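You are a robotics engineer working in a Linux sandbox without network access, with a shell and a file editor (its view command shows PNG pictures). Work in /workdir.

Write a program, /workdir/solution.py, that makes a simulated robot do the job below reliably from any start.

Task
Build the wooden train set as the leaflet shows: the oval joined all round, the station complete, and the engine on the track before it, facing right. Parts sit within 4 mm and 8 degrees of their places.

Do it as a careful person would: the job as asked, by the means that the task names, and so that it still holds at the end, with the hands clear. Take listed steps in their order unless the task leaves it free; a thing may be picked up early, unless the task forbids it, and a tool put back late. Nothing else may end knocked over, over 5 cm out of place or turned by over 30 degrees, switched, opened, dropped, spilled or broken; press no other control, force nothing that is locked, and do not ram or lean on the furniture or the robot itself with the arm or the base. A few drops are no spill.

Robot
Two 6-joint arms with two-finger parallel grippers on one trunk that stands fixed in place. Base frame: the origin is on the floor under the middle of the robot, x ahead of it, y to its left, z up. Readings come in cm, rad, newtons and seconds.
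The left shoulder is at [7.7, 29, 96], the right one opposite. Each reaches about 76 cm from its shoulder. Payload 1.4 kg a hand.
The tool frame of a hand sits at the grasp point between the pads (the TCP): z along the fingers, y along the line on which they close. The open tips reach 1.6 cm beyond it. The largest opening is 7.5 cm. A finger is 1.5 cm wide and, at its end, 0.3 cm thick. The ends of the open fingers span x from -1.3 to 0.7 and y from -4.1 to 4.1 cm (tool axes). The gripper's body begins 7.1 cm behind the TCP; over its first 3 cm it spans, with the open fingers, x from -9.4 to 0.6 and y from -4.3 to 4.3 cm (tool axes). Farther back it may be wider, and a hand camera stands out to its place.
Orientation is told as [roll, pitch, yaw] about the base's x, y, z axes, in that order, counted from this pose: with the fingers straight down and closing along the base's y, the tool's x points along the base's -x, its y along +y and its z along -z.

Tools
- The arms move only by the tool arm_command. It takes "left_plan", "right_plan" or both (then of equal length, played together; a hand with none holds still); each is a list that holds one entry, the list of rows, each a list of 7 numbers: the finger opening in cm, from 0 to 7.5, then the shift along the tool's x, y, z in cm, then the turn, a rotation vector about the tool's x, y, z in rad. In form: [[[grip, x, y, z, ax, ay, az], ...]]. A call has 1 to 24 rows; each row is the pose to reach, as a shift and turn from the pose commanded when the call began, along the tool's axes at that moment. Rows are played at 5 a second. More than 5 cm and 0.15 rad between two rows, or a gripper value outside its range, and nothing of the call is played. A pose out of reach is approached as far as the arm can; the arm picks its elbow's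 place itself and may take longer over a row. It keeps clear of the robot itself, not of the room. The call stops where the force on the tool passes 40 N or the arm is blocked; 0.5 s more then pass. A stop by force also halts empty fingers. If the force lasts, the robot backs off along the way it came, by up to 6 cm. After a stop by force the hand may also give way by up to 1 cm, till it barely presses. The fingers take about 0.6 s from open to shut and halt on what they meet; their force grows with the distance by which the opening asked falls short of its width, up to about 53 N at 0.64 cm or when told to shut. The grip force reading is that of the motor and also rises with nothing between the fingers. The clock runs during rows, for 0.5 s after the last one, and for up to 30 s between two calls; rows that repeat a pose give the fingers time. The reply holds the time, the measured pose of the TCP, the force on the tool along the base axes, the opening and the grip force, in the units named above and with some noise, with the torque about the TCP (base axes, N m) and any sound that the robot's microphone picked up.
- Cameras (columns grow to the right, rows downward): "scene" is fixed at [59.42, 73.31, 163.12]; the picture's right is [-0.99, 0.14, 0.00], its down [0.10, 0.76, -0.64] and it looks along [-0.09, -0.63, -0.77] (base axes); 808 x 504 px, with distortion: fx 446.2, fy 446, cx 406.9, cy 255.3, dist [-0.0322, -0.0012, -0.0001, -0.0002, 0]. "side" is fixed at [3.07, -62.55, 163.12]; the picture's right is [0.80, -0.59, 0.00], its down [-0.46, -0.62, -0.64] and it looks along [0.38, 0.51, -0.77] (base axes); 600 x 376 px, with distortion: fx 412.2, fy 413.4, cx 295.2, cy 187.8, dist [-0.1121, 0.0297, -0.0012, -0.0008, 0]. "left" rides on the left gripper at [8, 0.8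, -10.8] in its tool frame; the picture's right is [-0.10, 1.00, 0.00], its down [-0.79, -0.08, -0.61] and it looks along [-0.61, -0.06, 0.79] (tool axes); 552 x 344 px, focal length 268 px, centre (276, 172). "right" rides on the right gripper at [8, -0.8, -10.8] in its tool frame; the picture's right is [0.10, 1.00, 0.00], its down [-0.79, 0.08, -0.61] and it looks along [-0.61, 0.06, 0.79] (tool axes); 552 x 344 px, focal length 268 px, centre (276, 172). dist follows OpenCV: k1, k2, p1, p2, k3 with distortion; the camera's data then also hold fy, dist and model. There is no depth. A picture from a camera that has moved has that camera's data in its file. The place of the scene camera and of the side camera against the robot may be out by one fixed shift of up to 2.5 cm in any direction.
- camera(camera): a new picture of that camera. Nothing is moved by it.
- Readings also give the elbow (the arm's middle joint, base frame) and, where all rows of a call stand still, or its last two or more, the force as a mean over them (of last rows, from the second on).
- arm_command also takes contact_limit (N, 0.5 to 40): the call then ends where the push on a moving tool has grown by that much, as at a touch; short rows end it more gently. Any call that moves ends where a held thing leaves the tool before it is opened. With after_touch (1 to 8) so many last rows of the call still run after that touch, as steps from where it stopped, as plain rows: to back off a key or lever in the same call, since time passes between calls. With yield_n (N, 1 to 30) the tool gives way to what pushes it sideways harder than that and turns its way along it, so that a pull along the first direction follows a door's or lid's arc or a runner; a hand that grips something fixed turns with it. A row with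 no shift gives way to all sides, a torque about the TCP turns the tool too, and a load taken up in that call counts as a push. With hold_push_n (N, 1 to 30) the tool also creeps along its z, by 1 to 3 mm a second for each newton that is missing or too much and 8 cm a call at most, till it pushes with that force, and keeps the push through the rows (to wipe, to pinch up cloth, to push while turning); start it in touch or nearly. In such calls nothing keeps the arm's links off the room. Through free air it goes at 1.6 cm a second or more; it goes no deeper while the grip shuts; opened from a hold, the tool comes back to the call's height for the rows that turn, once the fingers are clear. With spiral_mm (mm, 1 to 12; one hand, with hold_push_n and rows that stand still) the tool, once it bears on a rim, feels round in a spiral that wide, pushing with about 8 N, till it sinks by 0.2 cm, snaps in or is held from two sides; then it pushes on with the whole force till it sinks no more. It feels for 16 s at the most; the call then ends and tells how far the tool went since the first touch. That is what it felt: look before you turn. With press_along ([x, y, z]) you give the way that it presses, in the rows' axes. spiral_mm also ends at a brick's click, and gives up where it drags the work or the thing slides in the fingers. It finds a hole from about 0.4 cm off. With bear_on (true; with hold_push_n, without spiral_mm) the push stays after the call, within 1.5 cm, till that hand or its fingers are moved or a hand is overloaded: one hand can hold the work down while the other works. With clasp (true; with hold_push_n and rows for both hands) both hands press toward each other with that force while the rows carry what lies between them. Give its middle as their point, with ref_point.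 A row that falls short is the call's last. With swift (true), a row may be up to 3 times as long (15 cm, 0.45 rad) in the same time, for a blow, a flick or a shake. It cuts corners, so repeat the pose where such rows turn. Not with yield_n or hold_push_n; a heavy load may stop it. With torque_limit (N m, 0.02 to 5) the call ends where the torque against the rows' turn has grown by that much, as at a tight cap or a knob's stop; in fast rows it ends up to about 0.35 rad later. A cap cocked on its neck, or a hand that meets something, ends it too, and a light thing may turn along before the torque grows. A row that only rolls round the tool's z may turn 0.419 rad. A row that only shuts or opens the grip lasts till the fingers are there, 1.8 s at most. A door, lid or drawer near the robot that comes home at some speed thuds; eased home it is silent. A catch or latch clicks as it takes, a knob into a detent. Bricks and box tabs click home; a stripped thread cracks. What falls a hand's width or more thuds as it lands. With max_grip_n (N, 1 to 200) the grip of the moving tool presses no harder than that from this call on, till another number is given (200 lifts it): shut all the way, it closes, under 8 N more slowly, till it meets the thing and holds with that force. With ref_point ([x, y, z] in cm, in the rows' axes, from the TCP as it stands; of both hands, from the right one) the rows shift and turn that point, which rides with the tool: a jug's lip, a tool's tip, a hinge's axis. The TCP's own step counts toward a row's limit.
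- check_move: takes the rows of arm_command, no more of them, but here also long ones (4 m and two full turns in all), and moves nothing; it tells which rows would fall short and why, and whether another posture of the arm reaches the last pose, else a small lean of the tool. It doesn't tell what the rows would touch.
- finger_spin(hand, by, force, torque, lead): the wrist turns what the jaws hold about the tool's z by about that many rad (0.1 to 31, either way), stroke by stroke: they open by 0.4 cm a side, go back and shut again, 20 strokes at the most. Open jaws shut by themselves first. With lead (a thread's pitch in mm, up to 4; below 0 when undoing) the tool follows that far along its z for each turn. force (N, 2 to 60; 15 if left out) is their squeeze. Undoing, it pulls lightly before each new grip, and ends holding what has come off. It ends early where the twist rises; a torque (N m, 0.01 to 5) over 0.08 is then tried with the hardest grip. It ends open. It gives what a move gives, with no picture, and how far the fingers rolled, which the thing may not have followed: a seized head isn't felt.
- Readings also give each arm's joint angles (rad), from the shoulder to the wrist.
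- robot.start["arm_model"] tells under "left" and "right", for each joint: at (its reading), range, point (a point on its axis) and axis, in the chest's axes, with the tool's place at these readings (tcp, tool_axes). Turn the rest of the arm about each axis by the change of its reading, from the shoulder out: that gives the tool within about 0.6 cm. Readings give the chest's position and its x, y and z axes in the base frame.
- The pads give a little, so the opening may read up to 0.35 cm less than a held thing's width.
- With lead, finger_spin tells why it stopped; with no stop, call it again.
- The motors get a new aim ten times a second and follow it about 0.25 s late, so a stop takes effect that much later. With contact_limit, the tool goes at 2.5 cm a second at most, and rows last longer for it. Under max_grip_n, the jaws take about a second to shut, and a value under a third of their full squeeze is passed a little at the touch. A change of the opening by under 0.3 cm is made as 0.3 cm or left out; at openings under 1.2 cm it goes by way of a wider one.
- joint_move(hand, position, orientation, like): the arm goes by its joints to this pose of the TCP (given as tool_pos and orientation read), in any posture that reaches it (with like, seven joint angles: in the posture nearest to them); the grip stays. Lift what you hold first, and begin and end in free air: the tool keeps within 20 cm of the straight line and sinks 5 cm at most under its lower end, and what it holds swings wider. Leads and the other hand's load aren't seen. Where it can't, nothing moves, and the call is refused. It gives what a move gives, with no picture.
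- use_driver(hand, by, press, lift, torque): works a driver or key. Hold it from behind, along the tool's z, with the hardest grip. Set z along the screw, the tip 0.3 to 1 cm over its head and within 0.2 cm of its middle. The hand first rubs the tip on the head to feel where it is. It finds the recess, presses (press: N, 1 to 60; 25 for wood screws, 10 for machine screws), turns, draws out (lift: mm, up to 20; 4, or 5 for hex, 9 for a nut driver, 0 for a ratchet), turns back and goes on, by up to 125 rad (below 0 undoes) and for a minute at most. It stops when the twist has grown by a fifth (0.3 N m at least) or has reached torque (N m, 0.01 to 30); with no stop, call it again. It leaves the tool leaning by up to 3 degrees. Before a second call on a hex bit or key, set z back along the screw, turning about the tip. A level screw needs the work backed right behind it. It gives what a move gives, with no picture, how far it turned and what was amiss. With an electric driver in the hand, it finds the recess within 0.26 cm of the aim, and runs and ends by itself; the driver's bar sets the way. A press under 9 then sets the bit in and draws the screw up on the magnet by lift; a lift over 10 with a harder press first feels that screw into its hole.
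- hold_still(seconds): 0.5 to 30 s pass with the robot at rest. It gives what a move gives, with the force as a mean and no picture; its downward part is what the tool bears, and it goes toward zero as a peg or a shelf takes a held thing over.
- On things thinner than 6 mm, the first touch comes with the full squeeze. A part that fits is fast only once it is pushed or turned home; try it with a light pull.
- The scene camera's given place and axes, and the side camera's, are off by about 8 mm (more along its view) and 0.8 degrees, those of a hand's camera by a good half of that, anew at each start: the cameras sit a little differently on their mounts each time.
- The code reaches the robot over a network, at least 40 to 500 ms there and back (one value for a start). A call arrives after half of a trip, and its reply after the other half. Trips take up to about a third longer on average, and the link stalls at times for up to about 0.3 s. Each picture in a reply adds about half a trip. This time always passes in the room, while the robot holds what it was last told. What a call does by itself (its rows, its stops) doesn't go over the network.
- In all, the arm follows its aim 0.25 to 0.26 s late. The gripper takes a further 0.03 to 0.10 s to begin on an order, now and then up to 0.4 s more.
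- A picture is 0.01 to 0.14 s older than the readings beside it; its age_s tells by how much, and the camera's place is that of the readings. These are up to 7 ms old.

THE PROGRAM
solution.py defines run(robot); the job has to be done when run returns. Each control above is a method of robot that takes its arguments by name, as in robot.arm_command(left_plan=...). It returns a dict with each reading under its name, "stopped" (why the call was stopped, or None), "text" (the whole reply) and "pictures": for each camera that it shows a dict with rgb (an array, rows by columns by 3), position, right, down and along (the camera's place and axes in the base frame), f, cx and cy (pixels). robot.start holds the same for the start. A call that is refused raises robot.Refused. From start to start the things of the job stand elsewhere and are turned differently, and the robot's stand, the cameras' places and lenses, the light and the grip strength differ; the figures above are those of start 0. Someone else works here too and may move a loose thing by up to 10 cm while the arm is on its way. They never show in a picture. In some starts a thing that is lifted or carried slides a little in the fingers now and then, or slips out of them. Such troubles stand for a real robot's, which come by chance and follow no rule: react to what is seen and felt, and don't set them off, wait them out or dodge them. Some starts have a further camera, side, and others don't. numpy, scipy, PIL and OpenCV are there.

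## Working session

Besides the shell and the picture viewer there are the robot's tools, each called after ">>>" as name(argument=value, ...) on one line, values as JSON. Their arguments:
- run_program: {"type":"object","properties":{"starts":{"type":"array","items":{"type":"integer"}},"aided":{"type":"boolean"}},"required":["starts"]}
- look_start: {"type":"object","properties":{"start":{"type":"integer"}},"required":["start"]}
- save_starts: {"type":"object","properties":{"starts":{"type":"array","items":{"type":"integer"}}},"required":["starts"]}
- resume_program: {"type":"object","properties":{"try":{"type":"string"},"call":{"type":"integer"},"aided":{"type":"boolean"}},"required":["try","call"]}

Start 0 reads:
time_s: 0.0
left_tool_pos: [30.53, 13.52, 101.53]
left_orientation: [-0.002, 0.005, 0.0]
left_wrist_force: [0.2, -0.3, -0.4]
left_moment: [-0.01, -0.02, 0.01]
left_width: 7.5
left_grip_force: 0.1
left_joint angles: [0.517, 0.248, 0.0, 1.405, 1.492, 1.566, 0.517]
left_elbow: [13.39, 25.8, 121.61]
right_tool_pos: [25.79, -46.97, 95.64]
right_orientation: [-0.018, -0.002, -0.005]
right_wrist_force: [-0.1, 0.0, 0.6]
right_moment: [-0.03, -0.02, 0.0]
right_width: 7.5
right_grip_force: 0.0
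right_joint angles: [-0.606, 0.084, 0.0, 1.831, 1.215, 1.585, -0.6]
right_elbow: [9.49, -32.4, 122.31]
chest position: [-0.0, -0.0, 96.02]
chest axes: [[1.0, 0.0, 0.0], [0.0, 1.0, 0.0], [0.0, 0.0, 1.0]]
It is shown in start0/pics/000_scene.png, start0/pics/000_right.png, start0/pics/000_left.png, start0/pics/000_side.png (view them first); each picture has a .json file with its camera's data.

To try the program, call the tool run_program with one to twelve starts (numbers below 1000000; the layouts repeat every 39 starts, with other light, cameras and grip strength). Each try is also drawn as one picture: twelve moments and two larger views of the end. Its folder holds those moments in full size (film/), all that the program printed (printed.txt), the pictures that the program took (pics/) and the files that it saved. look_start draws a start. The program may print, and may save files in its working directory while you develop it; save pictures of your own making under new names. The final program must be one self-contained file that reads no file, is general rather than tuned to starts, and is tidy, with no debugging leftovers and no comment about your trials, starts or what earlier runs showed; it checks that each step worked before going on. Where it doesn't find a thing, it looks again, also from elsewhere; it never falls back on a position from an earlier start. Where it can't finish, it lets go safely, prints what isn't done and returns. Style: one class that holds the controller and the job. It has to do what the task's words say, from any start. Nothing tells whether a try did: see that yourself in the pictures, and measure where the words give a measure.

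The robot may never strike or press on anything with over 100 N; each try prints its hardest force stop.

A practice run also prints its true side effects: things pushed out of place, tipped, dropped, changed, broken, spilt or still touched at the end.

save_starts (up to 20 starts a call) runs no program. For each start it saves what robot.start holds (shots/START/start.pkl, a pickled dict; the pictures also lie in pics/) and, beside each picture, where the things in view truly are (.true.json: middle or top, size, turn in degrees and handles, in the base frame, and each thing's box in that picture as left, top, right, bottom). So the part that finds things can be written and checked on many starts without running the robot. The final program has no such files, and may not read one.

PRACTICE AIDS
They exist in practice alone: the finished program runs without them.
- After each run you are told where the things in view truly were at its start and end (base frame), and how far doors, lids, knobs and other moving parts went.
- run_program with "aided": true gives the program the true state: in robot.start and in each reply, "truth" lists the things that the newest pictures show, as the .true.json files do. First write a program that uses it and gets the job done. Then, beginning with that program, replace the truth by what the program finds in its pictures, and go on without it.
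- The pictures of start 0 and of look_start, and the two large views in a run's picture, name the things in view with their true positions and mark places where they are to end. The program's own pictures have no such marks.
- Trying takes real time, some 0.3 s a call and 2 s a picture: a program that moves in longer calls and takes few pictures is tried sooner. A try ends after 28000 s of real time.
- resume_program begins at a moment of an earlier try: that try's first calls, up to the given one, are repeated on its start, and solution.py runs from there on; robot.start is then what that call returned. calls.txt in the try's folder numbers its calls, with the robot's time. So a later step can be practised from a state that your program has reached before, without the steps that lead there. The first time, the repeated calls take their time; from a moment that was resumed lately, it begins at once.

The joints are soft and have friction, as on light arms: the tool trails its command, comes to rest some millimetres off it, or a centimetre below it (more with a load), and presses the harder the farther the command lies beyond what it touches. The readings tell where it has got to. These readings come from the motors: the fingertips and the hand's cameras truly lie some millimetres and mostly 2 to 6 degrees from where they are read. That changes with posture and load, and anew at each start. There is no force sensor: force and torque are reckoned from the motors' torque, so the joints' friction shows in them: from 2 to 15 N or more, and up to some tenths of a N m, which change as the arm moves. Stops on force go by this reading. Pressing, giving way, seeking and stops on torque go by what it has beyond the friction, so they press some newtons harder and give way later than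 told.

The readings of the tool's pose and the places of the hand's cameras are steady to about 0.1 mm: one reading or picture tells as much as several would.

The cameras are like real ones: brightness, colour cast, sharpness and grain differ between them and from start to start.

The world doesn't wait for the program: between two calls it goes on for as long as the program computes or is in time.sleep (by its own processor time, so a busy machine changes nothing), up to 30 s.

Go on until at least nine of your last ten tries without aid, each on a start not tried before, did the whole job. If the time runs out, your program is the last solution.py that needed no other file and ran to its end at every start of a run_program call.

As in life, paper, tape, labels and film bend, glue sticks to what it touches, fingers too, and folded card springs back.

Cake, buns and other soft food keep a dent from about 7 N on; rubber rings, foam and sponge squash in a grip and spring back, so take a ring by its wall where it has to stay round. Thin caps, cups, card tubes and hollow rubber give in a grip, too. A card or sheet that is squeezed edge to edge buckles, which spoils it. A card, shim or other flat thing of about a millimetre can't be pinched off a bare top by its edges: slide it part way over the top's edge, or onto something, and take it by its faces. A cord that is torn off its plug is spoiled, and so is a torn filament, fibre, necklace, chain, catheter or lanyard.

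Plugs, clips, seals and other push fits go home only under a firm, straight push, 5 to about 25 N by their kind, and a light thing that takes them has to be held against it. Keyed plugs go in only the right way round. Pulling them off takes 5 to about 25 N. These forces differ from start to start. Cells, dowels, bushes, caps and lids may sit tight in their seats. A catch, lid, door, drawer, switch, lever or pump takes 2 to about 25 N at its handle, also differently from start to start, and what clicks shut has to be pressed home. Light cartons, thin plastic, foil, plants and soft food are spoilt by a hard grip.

```bash
cd /workdir; ls -laR . | head -50; cat start0/pics/*.json; nproc; free -g; python3 -c "import cv2, scipy, numpy; print(cv2.__version__, scipy.__version__, numpy.__version__)"
```

```text
.:
total 16
drwxr-xr-x  4 agent agent 4096 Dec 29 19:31 .
drwxr-xr-x 22 root  root  4096 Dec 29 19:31 ..
drwxr-xr-x  2 agent agent 4096 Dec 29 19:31 pics
drwxr-xr-x  3 agent agent 4096 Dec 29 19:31 start0

./pics:
total 8
drwxr-xr-x 2 agent agent 4096 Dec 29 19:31 .
drwxr-xr-x 4 agent agent 4096 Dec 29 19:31 ..

./start0:
total 12
drwxr-xr-x 3 agent agent 4096 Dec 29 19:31 .
drwxr-xr-x 4 agent agent 4096 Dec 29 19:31 ..
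drwxr-xr-x 2 agent agent 4096 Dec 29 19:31 pics

./start0/pics:
total 1396
drwxr-xr-x 2 agent agent   4096 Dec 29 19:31 .
drwxr-xr-x 3 agent agent   4096 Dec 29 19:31 ..
-rw-r--r-- 1 agent agent    195 Jan  1  1970 000_left.json
-rw-r--r-- 1 agent agent 327371 Jan  1  1970 000_left.png
-rw-r--r-- 1 agent agent    197 Jan  1  1970 000_right.json
-rw-r--r-- 1 agent agent 252299 Jan  1  1970 000_right.png
-rw-r--r-- 1 agent agent    274 Jan  1  1970 000_scene.json
-rw-r--r-- 1 agent agent 459349 Jan  1  1970 000_scene.png
-rw-r--r-- 1 agent agent    273 Jan  1  1970 000_side.json
-rw-r--r-- 1 agent agent 359056 Jan  1  1970 000_side.png
{"position": [22.58, 14.35, 112.47], "right": [0.099, 0.9951, -0.003], "down": [0.7901, -0.0768, 0.6082], "along": [0.605, -0.0626, -0.7938], "f": 267.8, "cx": 276.0, "cy": 172.0, "age_s": 0.043}{"position": [17.77, -47.55, 106.35], "right": [-0.0916, 0.9956, -0.0176], "down": [0.7863, 0.0832, 0.6122], "along": [0.611, 0.0424, -0.7905], "f": 267.8, "cx": 276.0, "cy": 172.0, "age_s": 0.021}{"position": [59.42, 73.31, 163.12], "right": [-0.9907, 0.1361, 0.0], "down": [0.1047, 0.7621, -0.639], "along": [-0.087, -0.633, -0.7692], "f": 446.2, "cx": 406.9, "cy": 255.3, "fy": 446.0, "dist": [-0.0322, -0.0012, -0.0001, -0.0002, 0], "model": "radial", "age_s": 0.045}{"position": [3.07, -62.55, 163.12], "right": [0.8042, -0.5944, 0.0], "down": [-0.4571, -0.6184, -0.6393], "along": [0.38, 0.5141, -0.769], "f": 412.2, "cx": 295.2, "cy": 187.8, "fy": 413.4, "dist": [-0.1121, 0.0297, -0.0012, -0.0008, 0], "model": "radial", "age_s": 0.021}2
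               total        used        free      shared  buff/cache   available
Mem:               3           0           3           0           0           3
Swap:              0           0           0
4.12.0 1.16.1 2.3.5
```

View /workdir/start0/pics/000_scene.png

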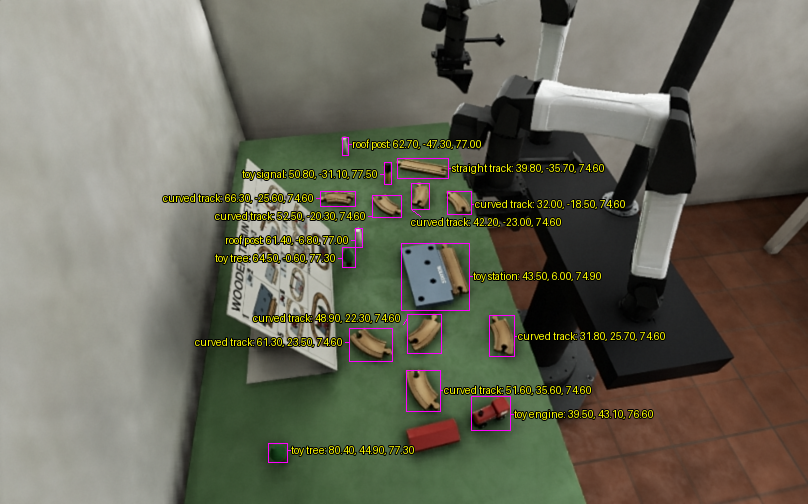

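View /workdir/start0/pics/000_right.png

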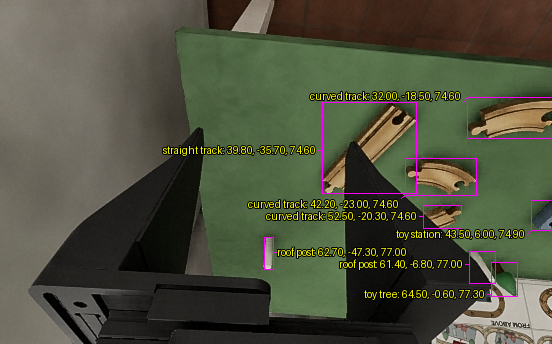

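View /workdir/start0/pics/000_left.png

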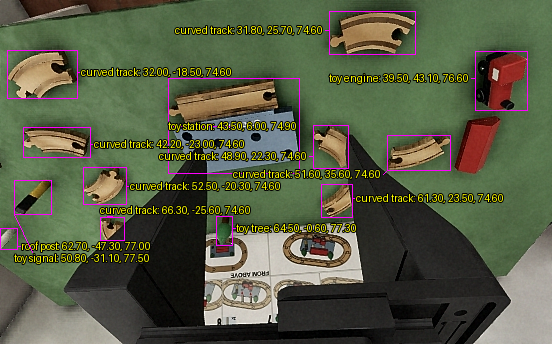

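View /workdir/start0/pics/000_side.png

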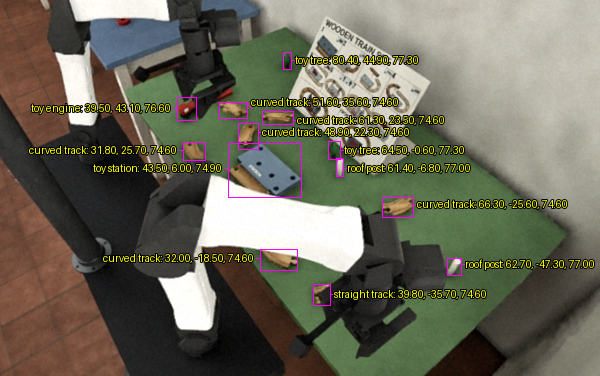

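>>> save_starts(starts=[0,1,2,3,4,5,6,7,8,9,10,11,12,13,14,15,16,17,18,19])

```text
shots/0: start.pkl, pics/000_scene.true.json, pics/000_right.true.json, pics/000_left.true.json, pics/000_side.true.json
shots/1: start.pkl, pics/000_scene.true.json, pics/000_right.true.json, pics/000_left.true.json, pics/000_side.true.json
shots/2: start.pkl, pics/000_scene.true.json, pics/000_right.true.json, pics/000_left.true.json, pics/000_side.true.json
shots/3: start.pkl, pics/000_scene.true.json, pics/000_right.true.json, pics/000_left.true.json, pics/000_side.true.json
shots/4: start.pkl, pics/000_scene.true.json, pics/000_right.true.json, pics/000_left.true.json, pics/000_side.true.json
shots/5: start.pkl, pics/000_scene.true.json, pics/000_right.true.json, pics/000_left.true.json, pics/000_side.true.json
shots/6: start.pkl, pics/000_scene.true.json, pics/000_right.true.json, pics/000_left.true.json, pics/000_side.true.json
shots/7: start.pkl, pics/000_scene.true.json, pics/000_right.true.json, pics/000_left.true.json, pics/000_side.true.json
shots/8: start.pkl, pics/000_scene.true.json, pics/000_right.true.json, pics/000_left.true.json, pics/000_side.true.json
shots/9: start.pkl, pics/000_scene.true.json, pics/000_right.true.json, pics/000_left.true.json, pics/000_side.true.json
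shots/10: start.pkl, pics/000_scene.true.json, pics/000_right.true.json, pics/000_left.true.json, pics/000_side.true.json
shots/11: start.pkl, pics/000_scene.true.json, pics/000_right.true.json, pics/000_left.true.json, pics/000_side.true.json
shots/12: start.pkl, pics/000_scene.true.json, pics/000_right.true.json, pics/000_left.true.json, pics/000_side.true.json
shots/13: start.pkl, pics/000_scene.true.json, pics/000_right.true.json, pics/000_left.true.json, pics/000_side.true.json
shots/14: start.pkl, pics/000_scene.true.json, pics/000_right.true.json, pics/000_left.true.json, pics/000_side.true.json
shots/15: start.pkl, pics/000_scene.true.json, pics/000_right.true.json, pics/000_left.true.json, pics/000_side.true.json
shots/16: start.pkl, pics/000_scene.true.json, pics/000_right.true.json, pics/000_left.true.json, pics/000_side.true.json
shots/17: start.pkl, pics/000_scene.true.json, pics/000_right.true.json, pics/000_left.true.json, pics/000_side.true.json
shots/18: start.pkl, pics/000_scene.true.json, pics/000_right.true.json, pics/000_left.true.json, pics/000_side.true.json
shots/19: start.pkl, pics/000_scene.true.json, pics/000_right.true.json, pics/000_left.true.json, pics/000_side.true.json
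```

>>> save_starts(starts=[20,21,22,23,24,25,26,27,28,29,30,31,32,33,34,35,36,37,38,39])

```text
shots/20: start.pkl, pics/000_scene.true.json, pics/000_right.true.json, pics/000_left.true.json, pics/000_side.true.json
shots/21: start.pkl, pics/000_scene.true.json, pics/000_right.true.json, pics/000_left.true.json, pics/000_side.true.json
shots/22: start.pkl, pics/000_scene.true.json, pics/000_right.true.json, pics/000_left.true.json, pics/000_side.true.json
shots/23: start.pkl, pics/000_scene.true.json, pics/000_right.true.json, pics/000_left.true.json, pics/000_side.true.json
shots/24: start.pkl, pics/000_scene.true.json, pics/000_right.true.json, pics/000_left.true.json, pics/000_side.true.json
shots/25: start.pkl, pics/000_scene.true.json, pics/000_right.true.json, pics/000_left.true.json, pics/000_side.true.json
shots/26: start.pkl, pics/000_scene.true.json, pics/000_right.true.json, pics/000_left.true.json, pics/000_side.true.json
shots/27: start.pkl, pics/000_scene.true.json, pics/000_right.true.json, pics/000_left.true.json, pics/000_side.true.json
shots/28: start.pkl, pics/000_scene.true.json, pics/000_right.true.json, pics/000_left.true.json, pics/000_side.true.json
shots/29: start.pkl, pics/000_scene.true.json, pics/000_right.true.json, pics/000_left.true.json, pics/000_side.true.json
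shots/30: start.pkl, pics/000_scene.true.json, pics/000_right.true.json, pics/000_left.true.json, pics/000_side.true.json
shots/31: start.pkl, pics/000_scene.true.json, pics/000_right.true.json, pics/000_left.true.json, pics/000_side.true.json
shots/32: start.pkl, pics/000_scene.true.json, pics/000_right.true.json, pics/000_left.true.json, pics/000_side.true.json
shots/33: start.pkl, pics/000_scene.true.json, pics/000_right.true.json, pics/000_left.true.json, pics/000_side.true.json
shots/34: start.pkl, pics/000_scene.true.json, pics/000_right.true.json, pics/000_left.true.json, pics/000_side.true.json
shots/35: start.pkl, pics/000_scene.true.json, pics/000_right.true.json, pics/000_left.true.json, pics/000_side.true.json
shots/36: start.pkl, pics/000_scene.true.json, pics/000_right.true.json, pics/000_left.true.json, pics/000_side.true.json
shots/37: start.pkl, pics/000_scene.true.json, pics/000_right.true.json, pics/000_left.true.json, pics/000_side.true.json
shots/38: start.pkl, pics/000_scene.true.json, pics/000_right.true.json, pics/000_left.true.json, pics/000_side.true.json
shots/39: start.pkl, pics/000_scene.true.json, pics/000_right.true.json, pics/000_left.true.json, pics/000_side.true.json
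```

```bash
cd /workdir; ls -R shots/0; cat shots/0/pics/000_scene.true.json; python3 -c "
import pickle
d=pickle.load(open('shots/0/start.pkl','rb'))
for k,v in d.items():
    if k=='pictures':
        for c,p in v.items(): print(c,{a:(b if a!='rgb' else b.shape) for a,b in p.items()})
    else: print(k,':',v)
"
```

```text
shots/0:
pics
start.pkl

shots/0/pics:
000_left.json
000_left.png
000_left.true.json
000_right.json
000_right.png
000_right.true.json
000_scene.json
000_scene.png
000_scene.true.json
000_side.json
000_side.png
000_side.true.json
{"time_s": 0.0, "things": [{"name": "toy station", "centre": [43.5, 6.0, 74.9], "size": [18.4, 13.6, 1.8], "yaw": -87.0, "tilt": 0, "foot_top_z": [74.0, 75.8], "box": [401, 243, 469, 310]}, {"name": "curved track", "centre": [66.3, -25.6, 74.6], "size": [10.0, 4.6, 1.2], "yaw": -13.0, "tilt": 0, "foot_top_z": [74.0, 75.2], "box": [320, 191, 355, 206]}, {"name": "curved track", "centre": [52.5, -20.3, 74.6], "size": [10.0, 4.6, 1.2], "yaw": 123.0, "tilt": 0, "foot_top_z": [74.0, 75.2], "box": [372, 195, 401, 217]}, {"name": "curved track", "centre": [42.2, -23.0, 74.6], "size": [10.0, 4.6, 1.2], "yaw": -105.0, "tilt": 0, "foot_top_z": [74.0, 75.2], "box": [411, 183, 429, 209]}, {"name": "curved track", "centre": [32.0, -18.5, 74.6], "size": [10.0, 4.6, 1.2], "yaw": -75.0, "tilt": 0, "foot_top_z": [74.0, 75.2], "box": [447, 191, 471, 214]}, {"name": "straight track", "centre": [39.8, -35.7, 74.6], "size": [16.1, 4.0, 1.2], "yaw": -25.0, "tilt": 0, "foot_top_z": [74.0, 75.2], "box": [397, 158, 448, 178]}, {"name": "curved track", "centre": [61.3, 23.5, 74.6], "size": [10.0, 4.6, 1.2], "yaw": 136.0, "tilt": 0, "foot_top_z": [74.0, 75.2], "box": [349, 328, 392, 361]}, {"name": "curved track", "centre": [48.9, 22.3, 74.6], "size":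 [10.0, 4.6, 1.2], "yaw": -140.0, "tilt": 0, "foot_top_z": [74.0, 75.2], "box": [407, 314, 441, 353]}, {"name": "curved track", "centre": [51.6, 35.6, 74.6], "size": [10.0, 4.6, 1.2], "yaw": 107.0, "tilt": 0, "foot_top_z": [74.0, 75.2], "box": [406, 370, 440, 411]}, {"name": "curved track", "centre": [31.8, 25.7, 74.6], "size": [10.0, 4.6, 1.2], "yaw": -96.0, "tilt": 0, "foot_top_z": [74.0, 75.2], "box": [489, 315, 514, 356]}, {"name": "toy engine", "centre": [39.5, 43.1, 76.6], "size": [7.2, 3.0, 5.3], "yaw": 15.0, "tilt": 0, "foot_top_z": [74.0, 79.3], "box": [471, 396, 510, 430]}, {"name": "roof post", "centre": [61.4, -6.8, 77.0], "size": [1.5, 1.5, 6.0], "yaw": -131.0, "tilt": 0, "foot_top_z": [74.0, 80.0], "box": [355, 228, 362, 247]}, {"name": "roof post", "centre": [62.7, -47.3, 77.0], "size": [1.5, 1.5, 6.0], "yaw": 2.0, "tilt": 0, "foot_top_z": [74.0, 80.0], "box": [342, 137, 348, 155]}, {"name": "toy signal", "centre": [50.8, -31.1, 77.5], "size": [1.5, 1.5, 7.0], "yaw": -53.0, "tilt": 0, "foot_top_z": [74.0, 81.0], "box": [384, 162, 391, 184]}, {"name": "toy tree", "centre": [80.4, 44.9, 77.3], "size": [3.2, 3.2, 6.6], "yaw": -61.0, "tilt": 0, "foot_top_z": [74.0, 80.6], "box": [268, 443, 287, 462]}, {"name": "toy tree", "centre": [64.5, -0.6, 77.3], "size": [3.2, 3.2, 6.6], "yaw": -82.0, "tilt": 0, "foot_top_z": [74.0, 80.6], "box": [342, 247, 355, 267]}]}stopped : None
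text : time_s: 0.0
left_tool_pos: [30.53, 13.52, 101.53]
left_orientation: [-0.002, 0.005, 0.0]
left_wrist_force: [0.2, -0.3, -0.4]
left_moment: [-0.01, -0.02, 0.01]
left_width: 7.5
left_grip_force: 0.1
left_joint angles: [0.517, 0.248, 0.0, 1.405, 1.492, 1.566, 0.517]
left_elbow: [13.39, 25.8, 121.61]
right_tool_pos: [25.79, -46.97, 95.64]
right_orientation: [-0.018, -0.002, -0.005]
right_wrist_force: [-0.1, 0.0, 0.6]
right_moment: [-0.03, -0.02, 0.0]
right_width: 7.5
right_grip_force: 0.0
right_joint angles: [-0.606, 0.084, 0.0, 1.831, 1.215, 1.585, -0.6]
right_elbow: [9.49, -32.4, 122.31]
chest position: [-0.0, -0.0, 96.02]
chest axes: [[1.0, 0.0, 0.0], [0.0, 1.0, 0.0], [0.0, 0.0, 1.0]]
time_s : 0.0
left_tool_pos : [30.53, 13.52, 101.53]
left_orientation : [-0.002, 0.005, 0.0]
left_wrist_force : [0.2, -0.3, -0.4]
left_moment : [-0.01, -0.02, 0.01]
left_width : 7.5
left_grip_force : 0.1
left_joint angles : [0.517, 0.248, 0.0, 1.405, 1.492, 1.566, 0.517]
left_elbow : [13.39, 25.8, 121.61]
right_tool_pos : [25.79, -46.97, 95.64]
right_orientation : [-0.018, -0.002, -0.005]
right_wrist_force : [-0.1, 0.0, 0.6]
right_moment : [-0.03, -0.02, 0.0]
right_width : 7.5
right_grip_force : 0.0
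right_joint angles : [-0.606, 0.084, 0.0, 1.831, 1.215, 1.585, -0.6]
right_elbow : [9.49, -32.4, 122.31]
chest position : [-0.0, -0.0, 96.02]
chest axes : [[1.0, 0.0, 0.0], [0.0, 1.0, 0.0], [0.0, 0.0, 1.0]]
scene {'position': array([ 59.42,  73.31, 163.12]), 'right': array([-0.9907,  0.1361,  0.    ]), 'down': array([ 0.1047,  0.7621, -0.639 ]), 'along': array([-0.087 , -0.633 , -0.7692]), 'f': 446.2, 'cx': 406.9, 'cy': 255.3, 'fy': 446.0, 'dist': array([-0.0322, -0.0012, -0.0001, -0.0002,  0.    ]), 'model': 'radial', 'age_s': 0.045, 'rgb': (504, 808, 3)}
right {'position': array([ 17.77, -47.55, 106.35]), 'right': array([-0.0916,  0.9956, -0.0176]), 'down': array([0.7863, 0.0832, 0.6122]), 'along': array([ 0.611 ,  0.0424, -0.7905]), 'f': 267.8, 'cx': 276.0, 'cy': 172.0, 'age_s': 0.021, 'rgb': (344, 552, 3)}
left {'position': array([ 22.58,  14.35, 112.47]), 'right': array([ 0.099 ,  0.9951, -0.003 ]), 'down': array([ 0.7901, -0.0768,  0.6082]), 'along': array([ 0.605 , -0.0626, -0.7938]), 'f': 267.8, 'cx': 276.0, 'cy': 172.0, 'age_s': 0.043, 'rgb': (344, 552, 3)}
side {'position': array([  3.07, -62.55, 163.12]), 'right': array([ 0.8042, -0.5944,  0.    ]), 'down': array([-0.4571, -0.6184, -0.6393]), 'along': array([ 0.38  ,  0.5141, -0.769 ]), 'f': 412.2, 'cx': 295.2, 'cy': 187.8, 'fy': 413.4, 'dist': array([-0.1121,  0.0297, -0.0012, -0.0008,  0.    ]), 'model': 'radial', 'age_s': 0.021, 'rgb': (376, 600, 3)}
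arm_model : {'left': {'at': [0.51592, 0.24801, 0.0, 1.40551, 1.49191, 1.56608, 0.51592], 'range': [[-2.58309, 3.01942], [-1.53589, 2.05949], [0.0, 0.0], [0.03491, 3.05433], [-1.53589, 1.53589], [0.03491, 3.10669], [-2.05949, 2.05949]], 'point': [[6.0, 30.0, -4.09], [7.74, 29.01, 0.0], [7.74, 29.01, 0.0], [13.37, 25.81, 25.59], [35.04, 13.52, 29.55], [38.46, 11.59, 22.13], [35.0, 13.53, 18.62]], 'axis': [[0.0, 0.0, -1.0], [0.4934, 0.8698, 0.0], [0.0, 0.0, 0.0], [0.4934, 0.8698, 0.0], [0.4934, 0.8698, 0.0], [0.8698, -0.4934, -0.0037], [0.0055, 0.0022, 1.0]], 'slides': [False, False, False, False, False, False, False], 'tcp': [30.53, 13.5, 5.54], 'tool_axes': [[-1.0, 0.0, 0.0055], [0.0, 1.0, -0.0022], [-0.0055, -0.0022, -1.0]]}, 'right': {'at': [-0.60476, 0.08378, 0.0, 1.83137, 1.21527, 1.58424, -0.60022], 'range': [[-2.58309, 3.01942], [-1.53589, 2.05949], [0.0, 0.0], [0.03491, 3.05433], [-1.53589, 1.53589], [0.03491, 3.10669], [-2.05949, 2.05949]], 'point': [[6.0, -30.0, -4.09], [7.65, -31.14, 0.0], [7.65, -31.14, 0.0], [9.46, -32.39, 26.31], [30.1, -46.65, 23.69], [33.42, -48.95, 16.33], [30.17, -46.77, 12.76]], 'axis': [[0.0, 0.0, 1.0], [0.5686, 0.8226, 0.0], [0.0, 0.0, 0.0], [0.5686, 0.8226, 0.0], [0.5686, 0.8226, 0.0], [-0.8226, 0.5685, -0.0112], [0.0016, -0.0174, -0.9998]], 'slides': [False, False, False, False, False, False, False], 'tcp': [25.79, -46.97, -0.35], 'tool_axes': [[-1.0, 0.0047, -0.0017], [0.0047, 0.9998, -0.0174], [0.0016, -0.0174, -0.9998]]}}
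```

```bash
cd /workdir; mkdir -p v; python3 -c "
import pickle,json,cv2,numpy as np
ims=[]
for s in range(12):
    d=pickle.load(open(f'shots/{s}/start.pkl','rb'))
    im=d['pictures']['scene']['rgb']
    ims.append(cv2.resize(im,(640,400)))
cv2.imwrite('v/a.png',np.vstack([np.hstack(ims[i:i+3]) for i in range(0,12,3)])[:,:,::-1])
for s in range(40):
    d=pickle.load(open(f'shots/{s}/start.pkl','rb'))
    print(s,{c:p['rgb'].shape[:2] for c,p in d['pictures'].items()},d['pictures']['scene']['position'],d['pictures']['scene']['f'],d['pictures']['left']['f'],d['pictures']['right']['f'],'dist' in d['pictures']['left'],d['chest position'],d['left_tool_pos'],d['right_tool_pos'])
"
```

```text
0 {'scene': (504, 808), 'right': (344, 552), 'left': (344, 552), 'side': (376, 600)} [ 59.42  73.31 163.12] 446.2 267.8 267.8 False [-0.0, -0.0, 96.02] [30.53, 13.52, 101.53] [25.79, -46.97, 95.64]
1 {'scene': (504, 808), 'right': (344, 552), 'left': (344, 552), 'side': (376, 600)} [ 62.85  71.79 168.39] 425.6 267.8 267.8 False [0.02, 0.01, 95.99] [29.69, 15.3, 102.14] [26.19, -7.35, 99.89]
2 {'scene': (504, 808), 'right': (344, 552), 'left': (344, 552), 'side': (376, 600)} [ 78.23  67.76 153.38] 493.9 267.8 267.8 False [-0.02, 0.0, 96.0] [27.93, 44.08, 95.28] [28.34, -17.65, 101.03]
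3 {'scene': (504, 808), 'right': (344, 552), 'left': (344, 552), 'side': (376, 600)} [ 74.96 -69.87 144.9 ] 513.0 267.8 267.8 False [-0.0, 0.0, 96.0] [27.09, 44.75, 98.61] [34.17, -19.7, 95.84]
4 {'scene': (504, 808), 'right': (344, 552), 'left': (344, 552), 'side': (376, 600)} [ 70.43 108.03 175.59] 596.0 267.8 267.8 False [-0.02, 0.0, 95.99] [30.77, 12.79, 95.87] [31.69, -10.12, 98.15]
5 {'scene': (504, 808), 'right': (344, 552), 'left': (344, 552), 'side': (376, 600)} [-18.88 -56.73 193.16] 658.8 267.8 267.8 False [0.02, 0.01, 95.99] [30.77, 12.61, 95.89] [31.97, -9.73, 95.81]
6 {'scene': (504, 808), 'right': (344, 552), 'left': (344, 552), 'side': (376, 600)} [ 38.92  74.06 158.5 ] 488.6 267.8 267.8 False [0.01, 0.0, 96.01] [31.55, 11.44, 95.82] [35.48, -17.37, 95.77]
7 {'scene': (504, 808), 'right': (344, 552), 'left': (344, 552), 'side': (376, 600)} [-35.84 131.38 182.88] 658.8 267.8 267.8 False [0.01, 0.02, 96.01] [30.82, 12.54, 98.05] [27.07, -45.0, 101.7]
8 {'scene': (504, 808), 'right': (344, 552), 'left': (344, 552), 'side': (376, 600)} [ 16.08 -47.52 171.41] 658.8 267.8 267.8 False [0.0, 0.01, 95.99] [24.7, 47.67, 102.03] [27.36, -44.5, 100.11]
9 {'scene': (504, 808), 'right': (344, 552), 'left': (344, 552), 'side': (376, 600)} [-37.65  64.78 187.34] 658.8 267.8 267.8 False [0.01, 0.01, 96.0] [28.23, 56.96, 95.7] [36.28, -47.18, 95.37]
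10 {'scene': (504, 808), 'right': (344, 552), 'left': (344, 552), 'side': (376, 600)} [ 67.3   73.71 151.33] 545.4 267.8 267.8 False [0.01, 0.01, 95.99] [30.31, 13.84, 95.9] [32.0, -9.96, 95.83]
11 {'scene': (504, 808), 'right': (344, 552), 'left': (344, 552), 'side': (376, 600)} [ 65.87  74.97 149.5 ] 476.1 267.8 267.8 False [-0.01, 0.02, 95.99] [35.66, 17.17, 95.85] [31.48, -53.72, 95.81]
12 {'scene': (504, 808), 'right': (344, 552), 'left': (344, 552), 'side': (376, 600)} [ 78.32 127.34 156.46] 650.1 267.8 267.8 False [0.01, -0.01, 96.0] [31.94, 53.22, 95.75] [30.79, -12.77, 95.73]
13 {'scene': (504, 808), 'right': (344, 552), 'left': (344, 552), 'side': (376, 600)} [ 53.71 126.13 162.08] 650.9 267.8 267.8 False [0.0, -0.01, 96.0] [26.35, 46.62, 95.85] [30.49, -13.6, 95.89]
14 {'scene': (504, 808), 'right': (344, 552), 'left': (344, 552), 'side': (376, 600)} [ 63.96  76.16 155.63] 447.9 267.8 267.8 False [-0.01, 0.01, 96.01] [31.65, 10.48, 95.88] [29.5, -15.6, 100.33]
15 {'scene': (504, 808), 'right': (344, 552), 'left': (344, 552), 'side': (376, 600)} [ 73.28  61.85 158.58] 484.1 267.8 267.8 False [-0.0, -0.02, 96.01] [31.93, 9.72, 95.91] [27.84, -18.48, 101.73]
16 {'scene': (504, 808), 'right': (344, 552), 'left': (344, 552), 'side': (376, 600)} [  7.87 102.79 179.12] 571.4 267.8 267.8 False [0.0, 0.0, 96.0] [26.62, 6.03, 95.96] [24.63, -48.13, 98.63]
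17 {'scene': (504, 808), 'right': (344, 552), 'left': (344, 552), 'side': (376, 600)} [ 32.79  84.6  161.47] 432.3 267.8 267.8 False [0.0, -0.0, 95.99] [25.76, 46.51, 97.79] [26.31, -46.0, 95.74]
18 {'scene': (504, 808), 'right': (344, 552), 'left': (344, 552), 'side': (376, 600)} [ 23.65  80.76 147.06] 441.6 267.8 267.8 False [-0.0, 0.01, 96.0] [26.71, 5.54, 98.74] [32.92, -21.34, 95.86]
19 {'scene': (504, 808), 'right': (344, 552), 'left': (344, 552), 'side': (376, 600)} [ 73.02 -45.17 169.53] 455.6 267.8 267.8 False [-0.01, 0.0, 96.01] [32.31, 8.12, 95.78] [29.61, -15.45, 101.91]
20 {'scene': (504, 808), 'right': (344, 552), 'left': (344, 552), 'side': (376, 600)} [-22.17 -56.58 194.95] 658.8 267.8 267.8 False [-0.01, -0.0, 96.0] [26.07, 46.13, 101.79] [32.71, -52.36, 95.73]
21 {'scene': (504, 808), 'right': (344, 552), 'left': (344, 552), 'side': (376, 600)} [ 14.43 -47.39 168.7 ] 479.5 267.8 267.8 False [-0.0, 0.02, 95.99] [34.19, 19.9, 95.84] [27.72, -44.41, 98.22]
22 {'scene': (504, 808), 'right': (344, 552), 'left': (344, 552), 'side': (376, 600)} [ 69.55 -52.49 167.28] 444.6 267.8 267.8 False [-0.01, 0.0, 95.99] [31.46, 10.93, 95.91] [35.03, -18.19, 95.79]
23 {'scene': (504, 808), 'right': (344, 552), 'left': (344, 552), 'side': (376, 600)} [ 63.73 -43.37 169.73] 441.5 267.8 267.8 False [0.0, 0.01, 95.99] [23.82, 49.45, 95.81] [28.35, -43.25, 100.26]
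24 {'scene': (504, 808), 'right': (344, 552), 'left': (344, 552), 'side': (376, 600)} [ -8.03 107.1  170.71] 658.8 267.8 267.8 False [0.01, -0.01, 96.0] [31.61, 11.14, 95.84] [31.88, -10.1, 95.85]
25 {'scene': (504, 808), 'right': (344, 552), 'left': (344, 552), 'side': (376, 600)} [ 66.87  69.96 153.97] 502.4 267.8 267.8 False [-0.0, -0.0, 96.01] [29.67, 40.44, 95.73] [30.43, -25.11, 95.9]
26 {'scene': (504, 808), 'right': (344, 552), 'left': (344, 552), 'side': (376, 600)} [ 64.3   75.21 147.39] 480.2 267.8 267.8 False [-0.01, 0.02, 96.0] [28.28, 42.87, 95.68] [34.77, -18.71, 95.8]
27 {'scene': (504, 808), 'right': (344, 552), 'left': (344, 552), 'side': (376, 600)} [ 63.42  74.11 175.86] 424.7 267.8 267.8 False [-0.0, -0.01, 95.99] [34.28, 19.39, 95.73] [27.89, -43.69, 95.62]
28 {'scene': (504, 808), 'right': (344, 552), 'left': (344, 552), 'side': (376, 600)} [ 26.61  58.56 170.39] 413.1 267.8 267.8 False [0.01, -0.01, 96.02] [26.29, 46.34, 95.65] [26.08, -46.39, 95.74]
29 {'scene': (504, 808), 'right': (344, 552), 'left': (344, 552), 'side': (376, 600)} [ -8.77 -73.28 194.45] 658.8 267.8 267.8 False [-0.0, 0.0, 96.0] [28.09, 43.37, 95.68] [29.63, -55.82, 95.84]
30 {'scene': (504, 808), 'right': (344, 552), 'left': (344, 552), 'side': (376, 600)} [ 75.46  65.52 146.31] 484.4 267.8 267.8 False [0.01, 0.01, 95.99] [31.55, 10.54, 95.85] [30.96, -12.34, 95.84]
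31 {'scene': (504, 808), 'right': (344, 552), 'left': (344, 552), 'side': (376, 600)} [ 62.98  78.67 142.76] 552.5 267.8 267.8 False [-0.02, 0.0, 96.0] [29.2, 26.37, 100.88] [29.87, -40.13, 95.43]
32 {'scene': (504, 808), 'right': (344, 552), 'left': (344, 552), 'side': (376, 600)} [-24.86  65.87 143.35] 608.4 267.8 267.8 False [-0.01, -0.01, 95.99] [32.15, 9.06, 95.9] [30.48, -54.59, 95.84]
33 {'scene': (504, 808), 'right': (344, 552), 'left': (344, 552), 'side': (376, 600)} [ 68.31 -51.81 165.16] 444.5 267.8 267.8 False [0.0, 0.0, 96.01] [31.3, 53.91, 95.78] [33.95, -50.94, 95.61]
34 {'scene': (504, 808), 'right': (344, 552), 'left': (344, 552), 'side': (376, 600)} [ 82.34  66.23 146.  ] 497.5 267.8 267.8 False [0.0, -0.0, 95.99] [31.67, 11.08, 99.09] [25.55, -47.26, 101.46]
35 {'scene': (504, 808), 'right': (344, 552), 'left': (344, 552), 'side': (376, 600)} [-29.9   55.3  194.69] 658.8 267.8 267.8 False [0.0, -0.0, 96.0] [37.58, 18.17, 95.82] [31.65, -53.49, 95.88]
36 {'scene': (504, 808), 'right': (344, 552), 'left': (344, 552), 'side': (376, 600)} [ 63.67 -55.83 154.82] 508.6 267.8 267.8 False [-0.0, 0.0, 95.99] [30.66, 12.75, 95.79] [30.4, -13.96, 95.82]
37 {'scene': (504, 808), 'right': (344, 552), 'left': (344, 552), 'side': (376, 600)} [ 53.12 120.37 154.17] 658.8 267.8 267.8 False [0.01, -0.01, 95.99] [24.26, 48.66, 101.41] [32.35, -8.38, 95.78]
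38 {'scene': (504, 808), 'right': (344, 552), 'left': (344, 552), 'side': (376, 600)} [ 52.76  61.75 166.48] 431.9 267.8 267.8 False [0.01, -0.0, 96.0] [27.97, 43.47, 95.64] [29.5, -55.56, 95.84]
39 {'scene': (504, 808), 'right': (344, 552), 'left': (344, 552), 'side': (376, 600)} [  8.77  74.25 202.95] 605.5 267.8 267.8 False [0.01, -0.02, 96.01] [26.61, 45.8, 95.65] [33.95, -19.75, 95.74]
```

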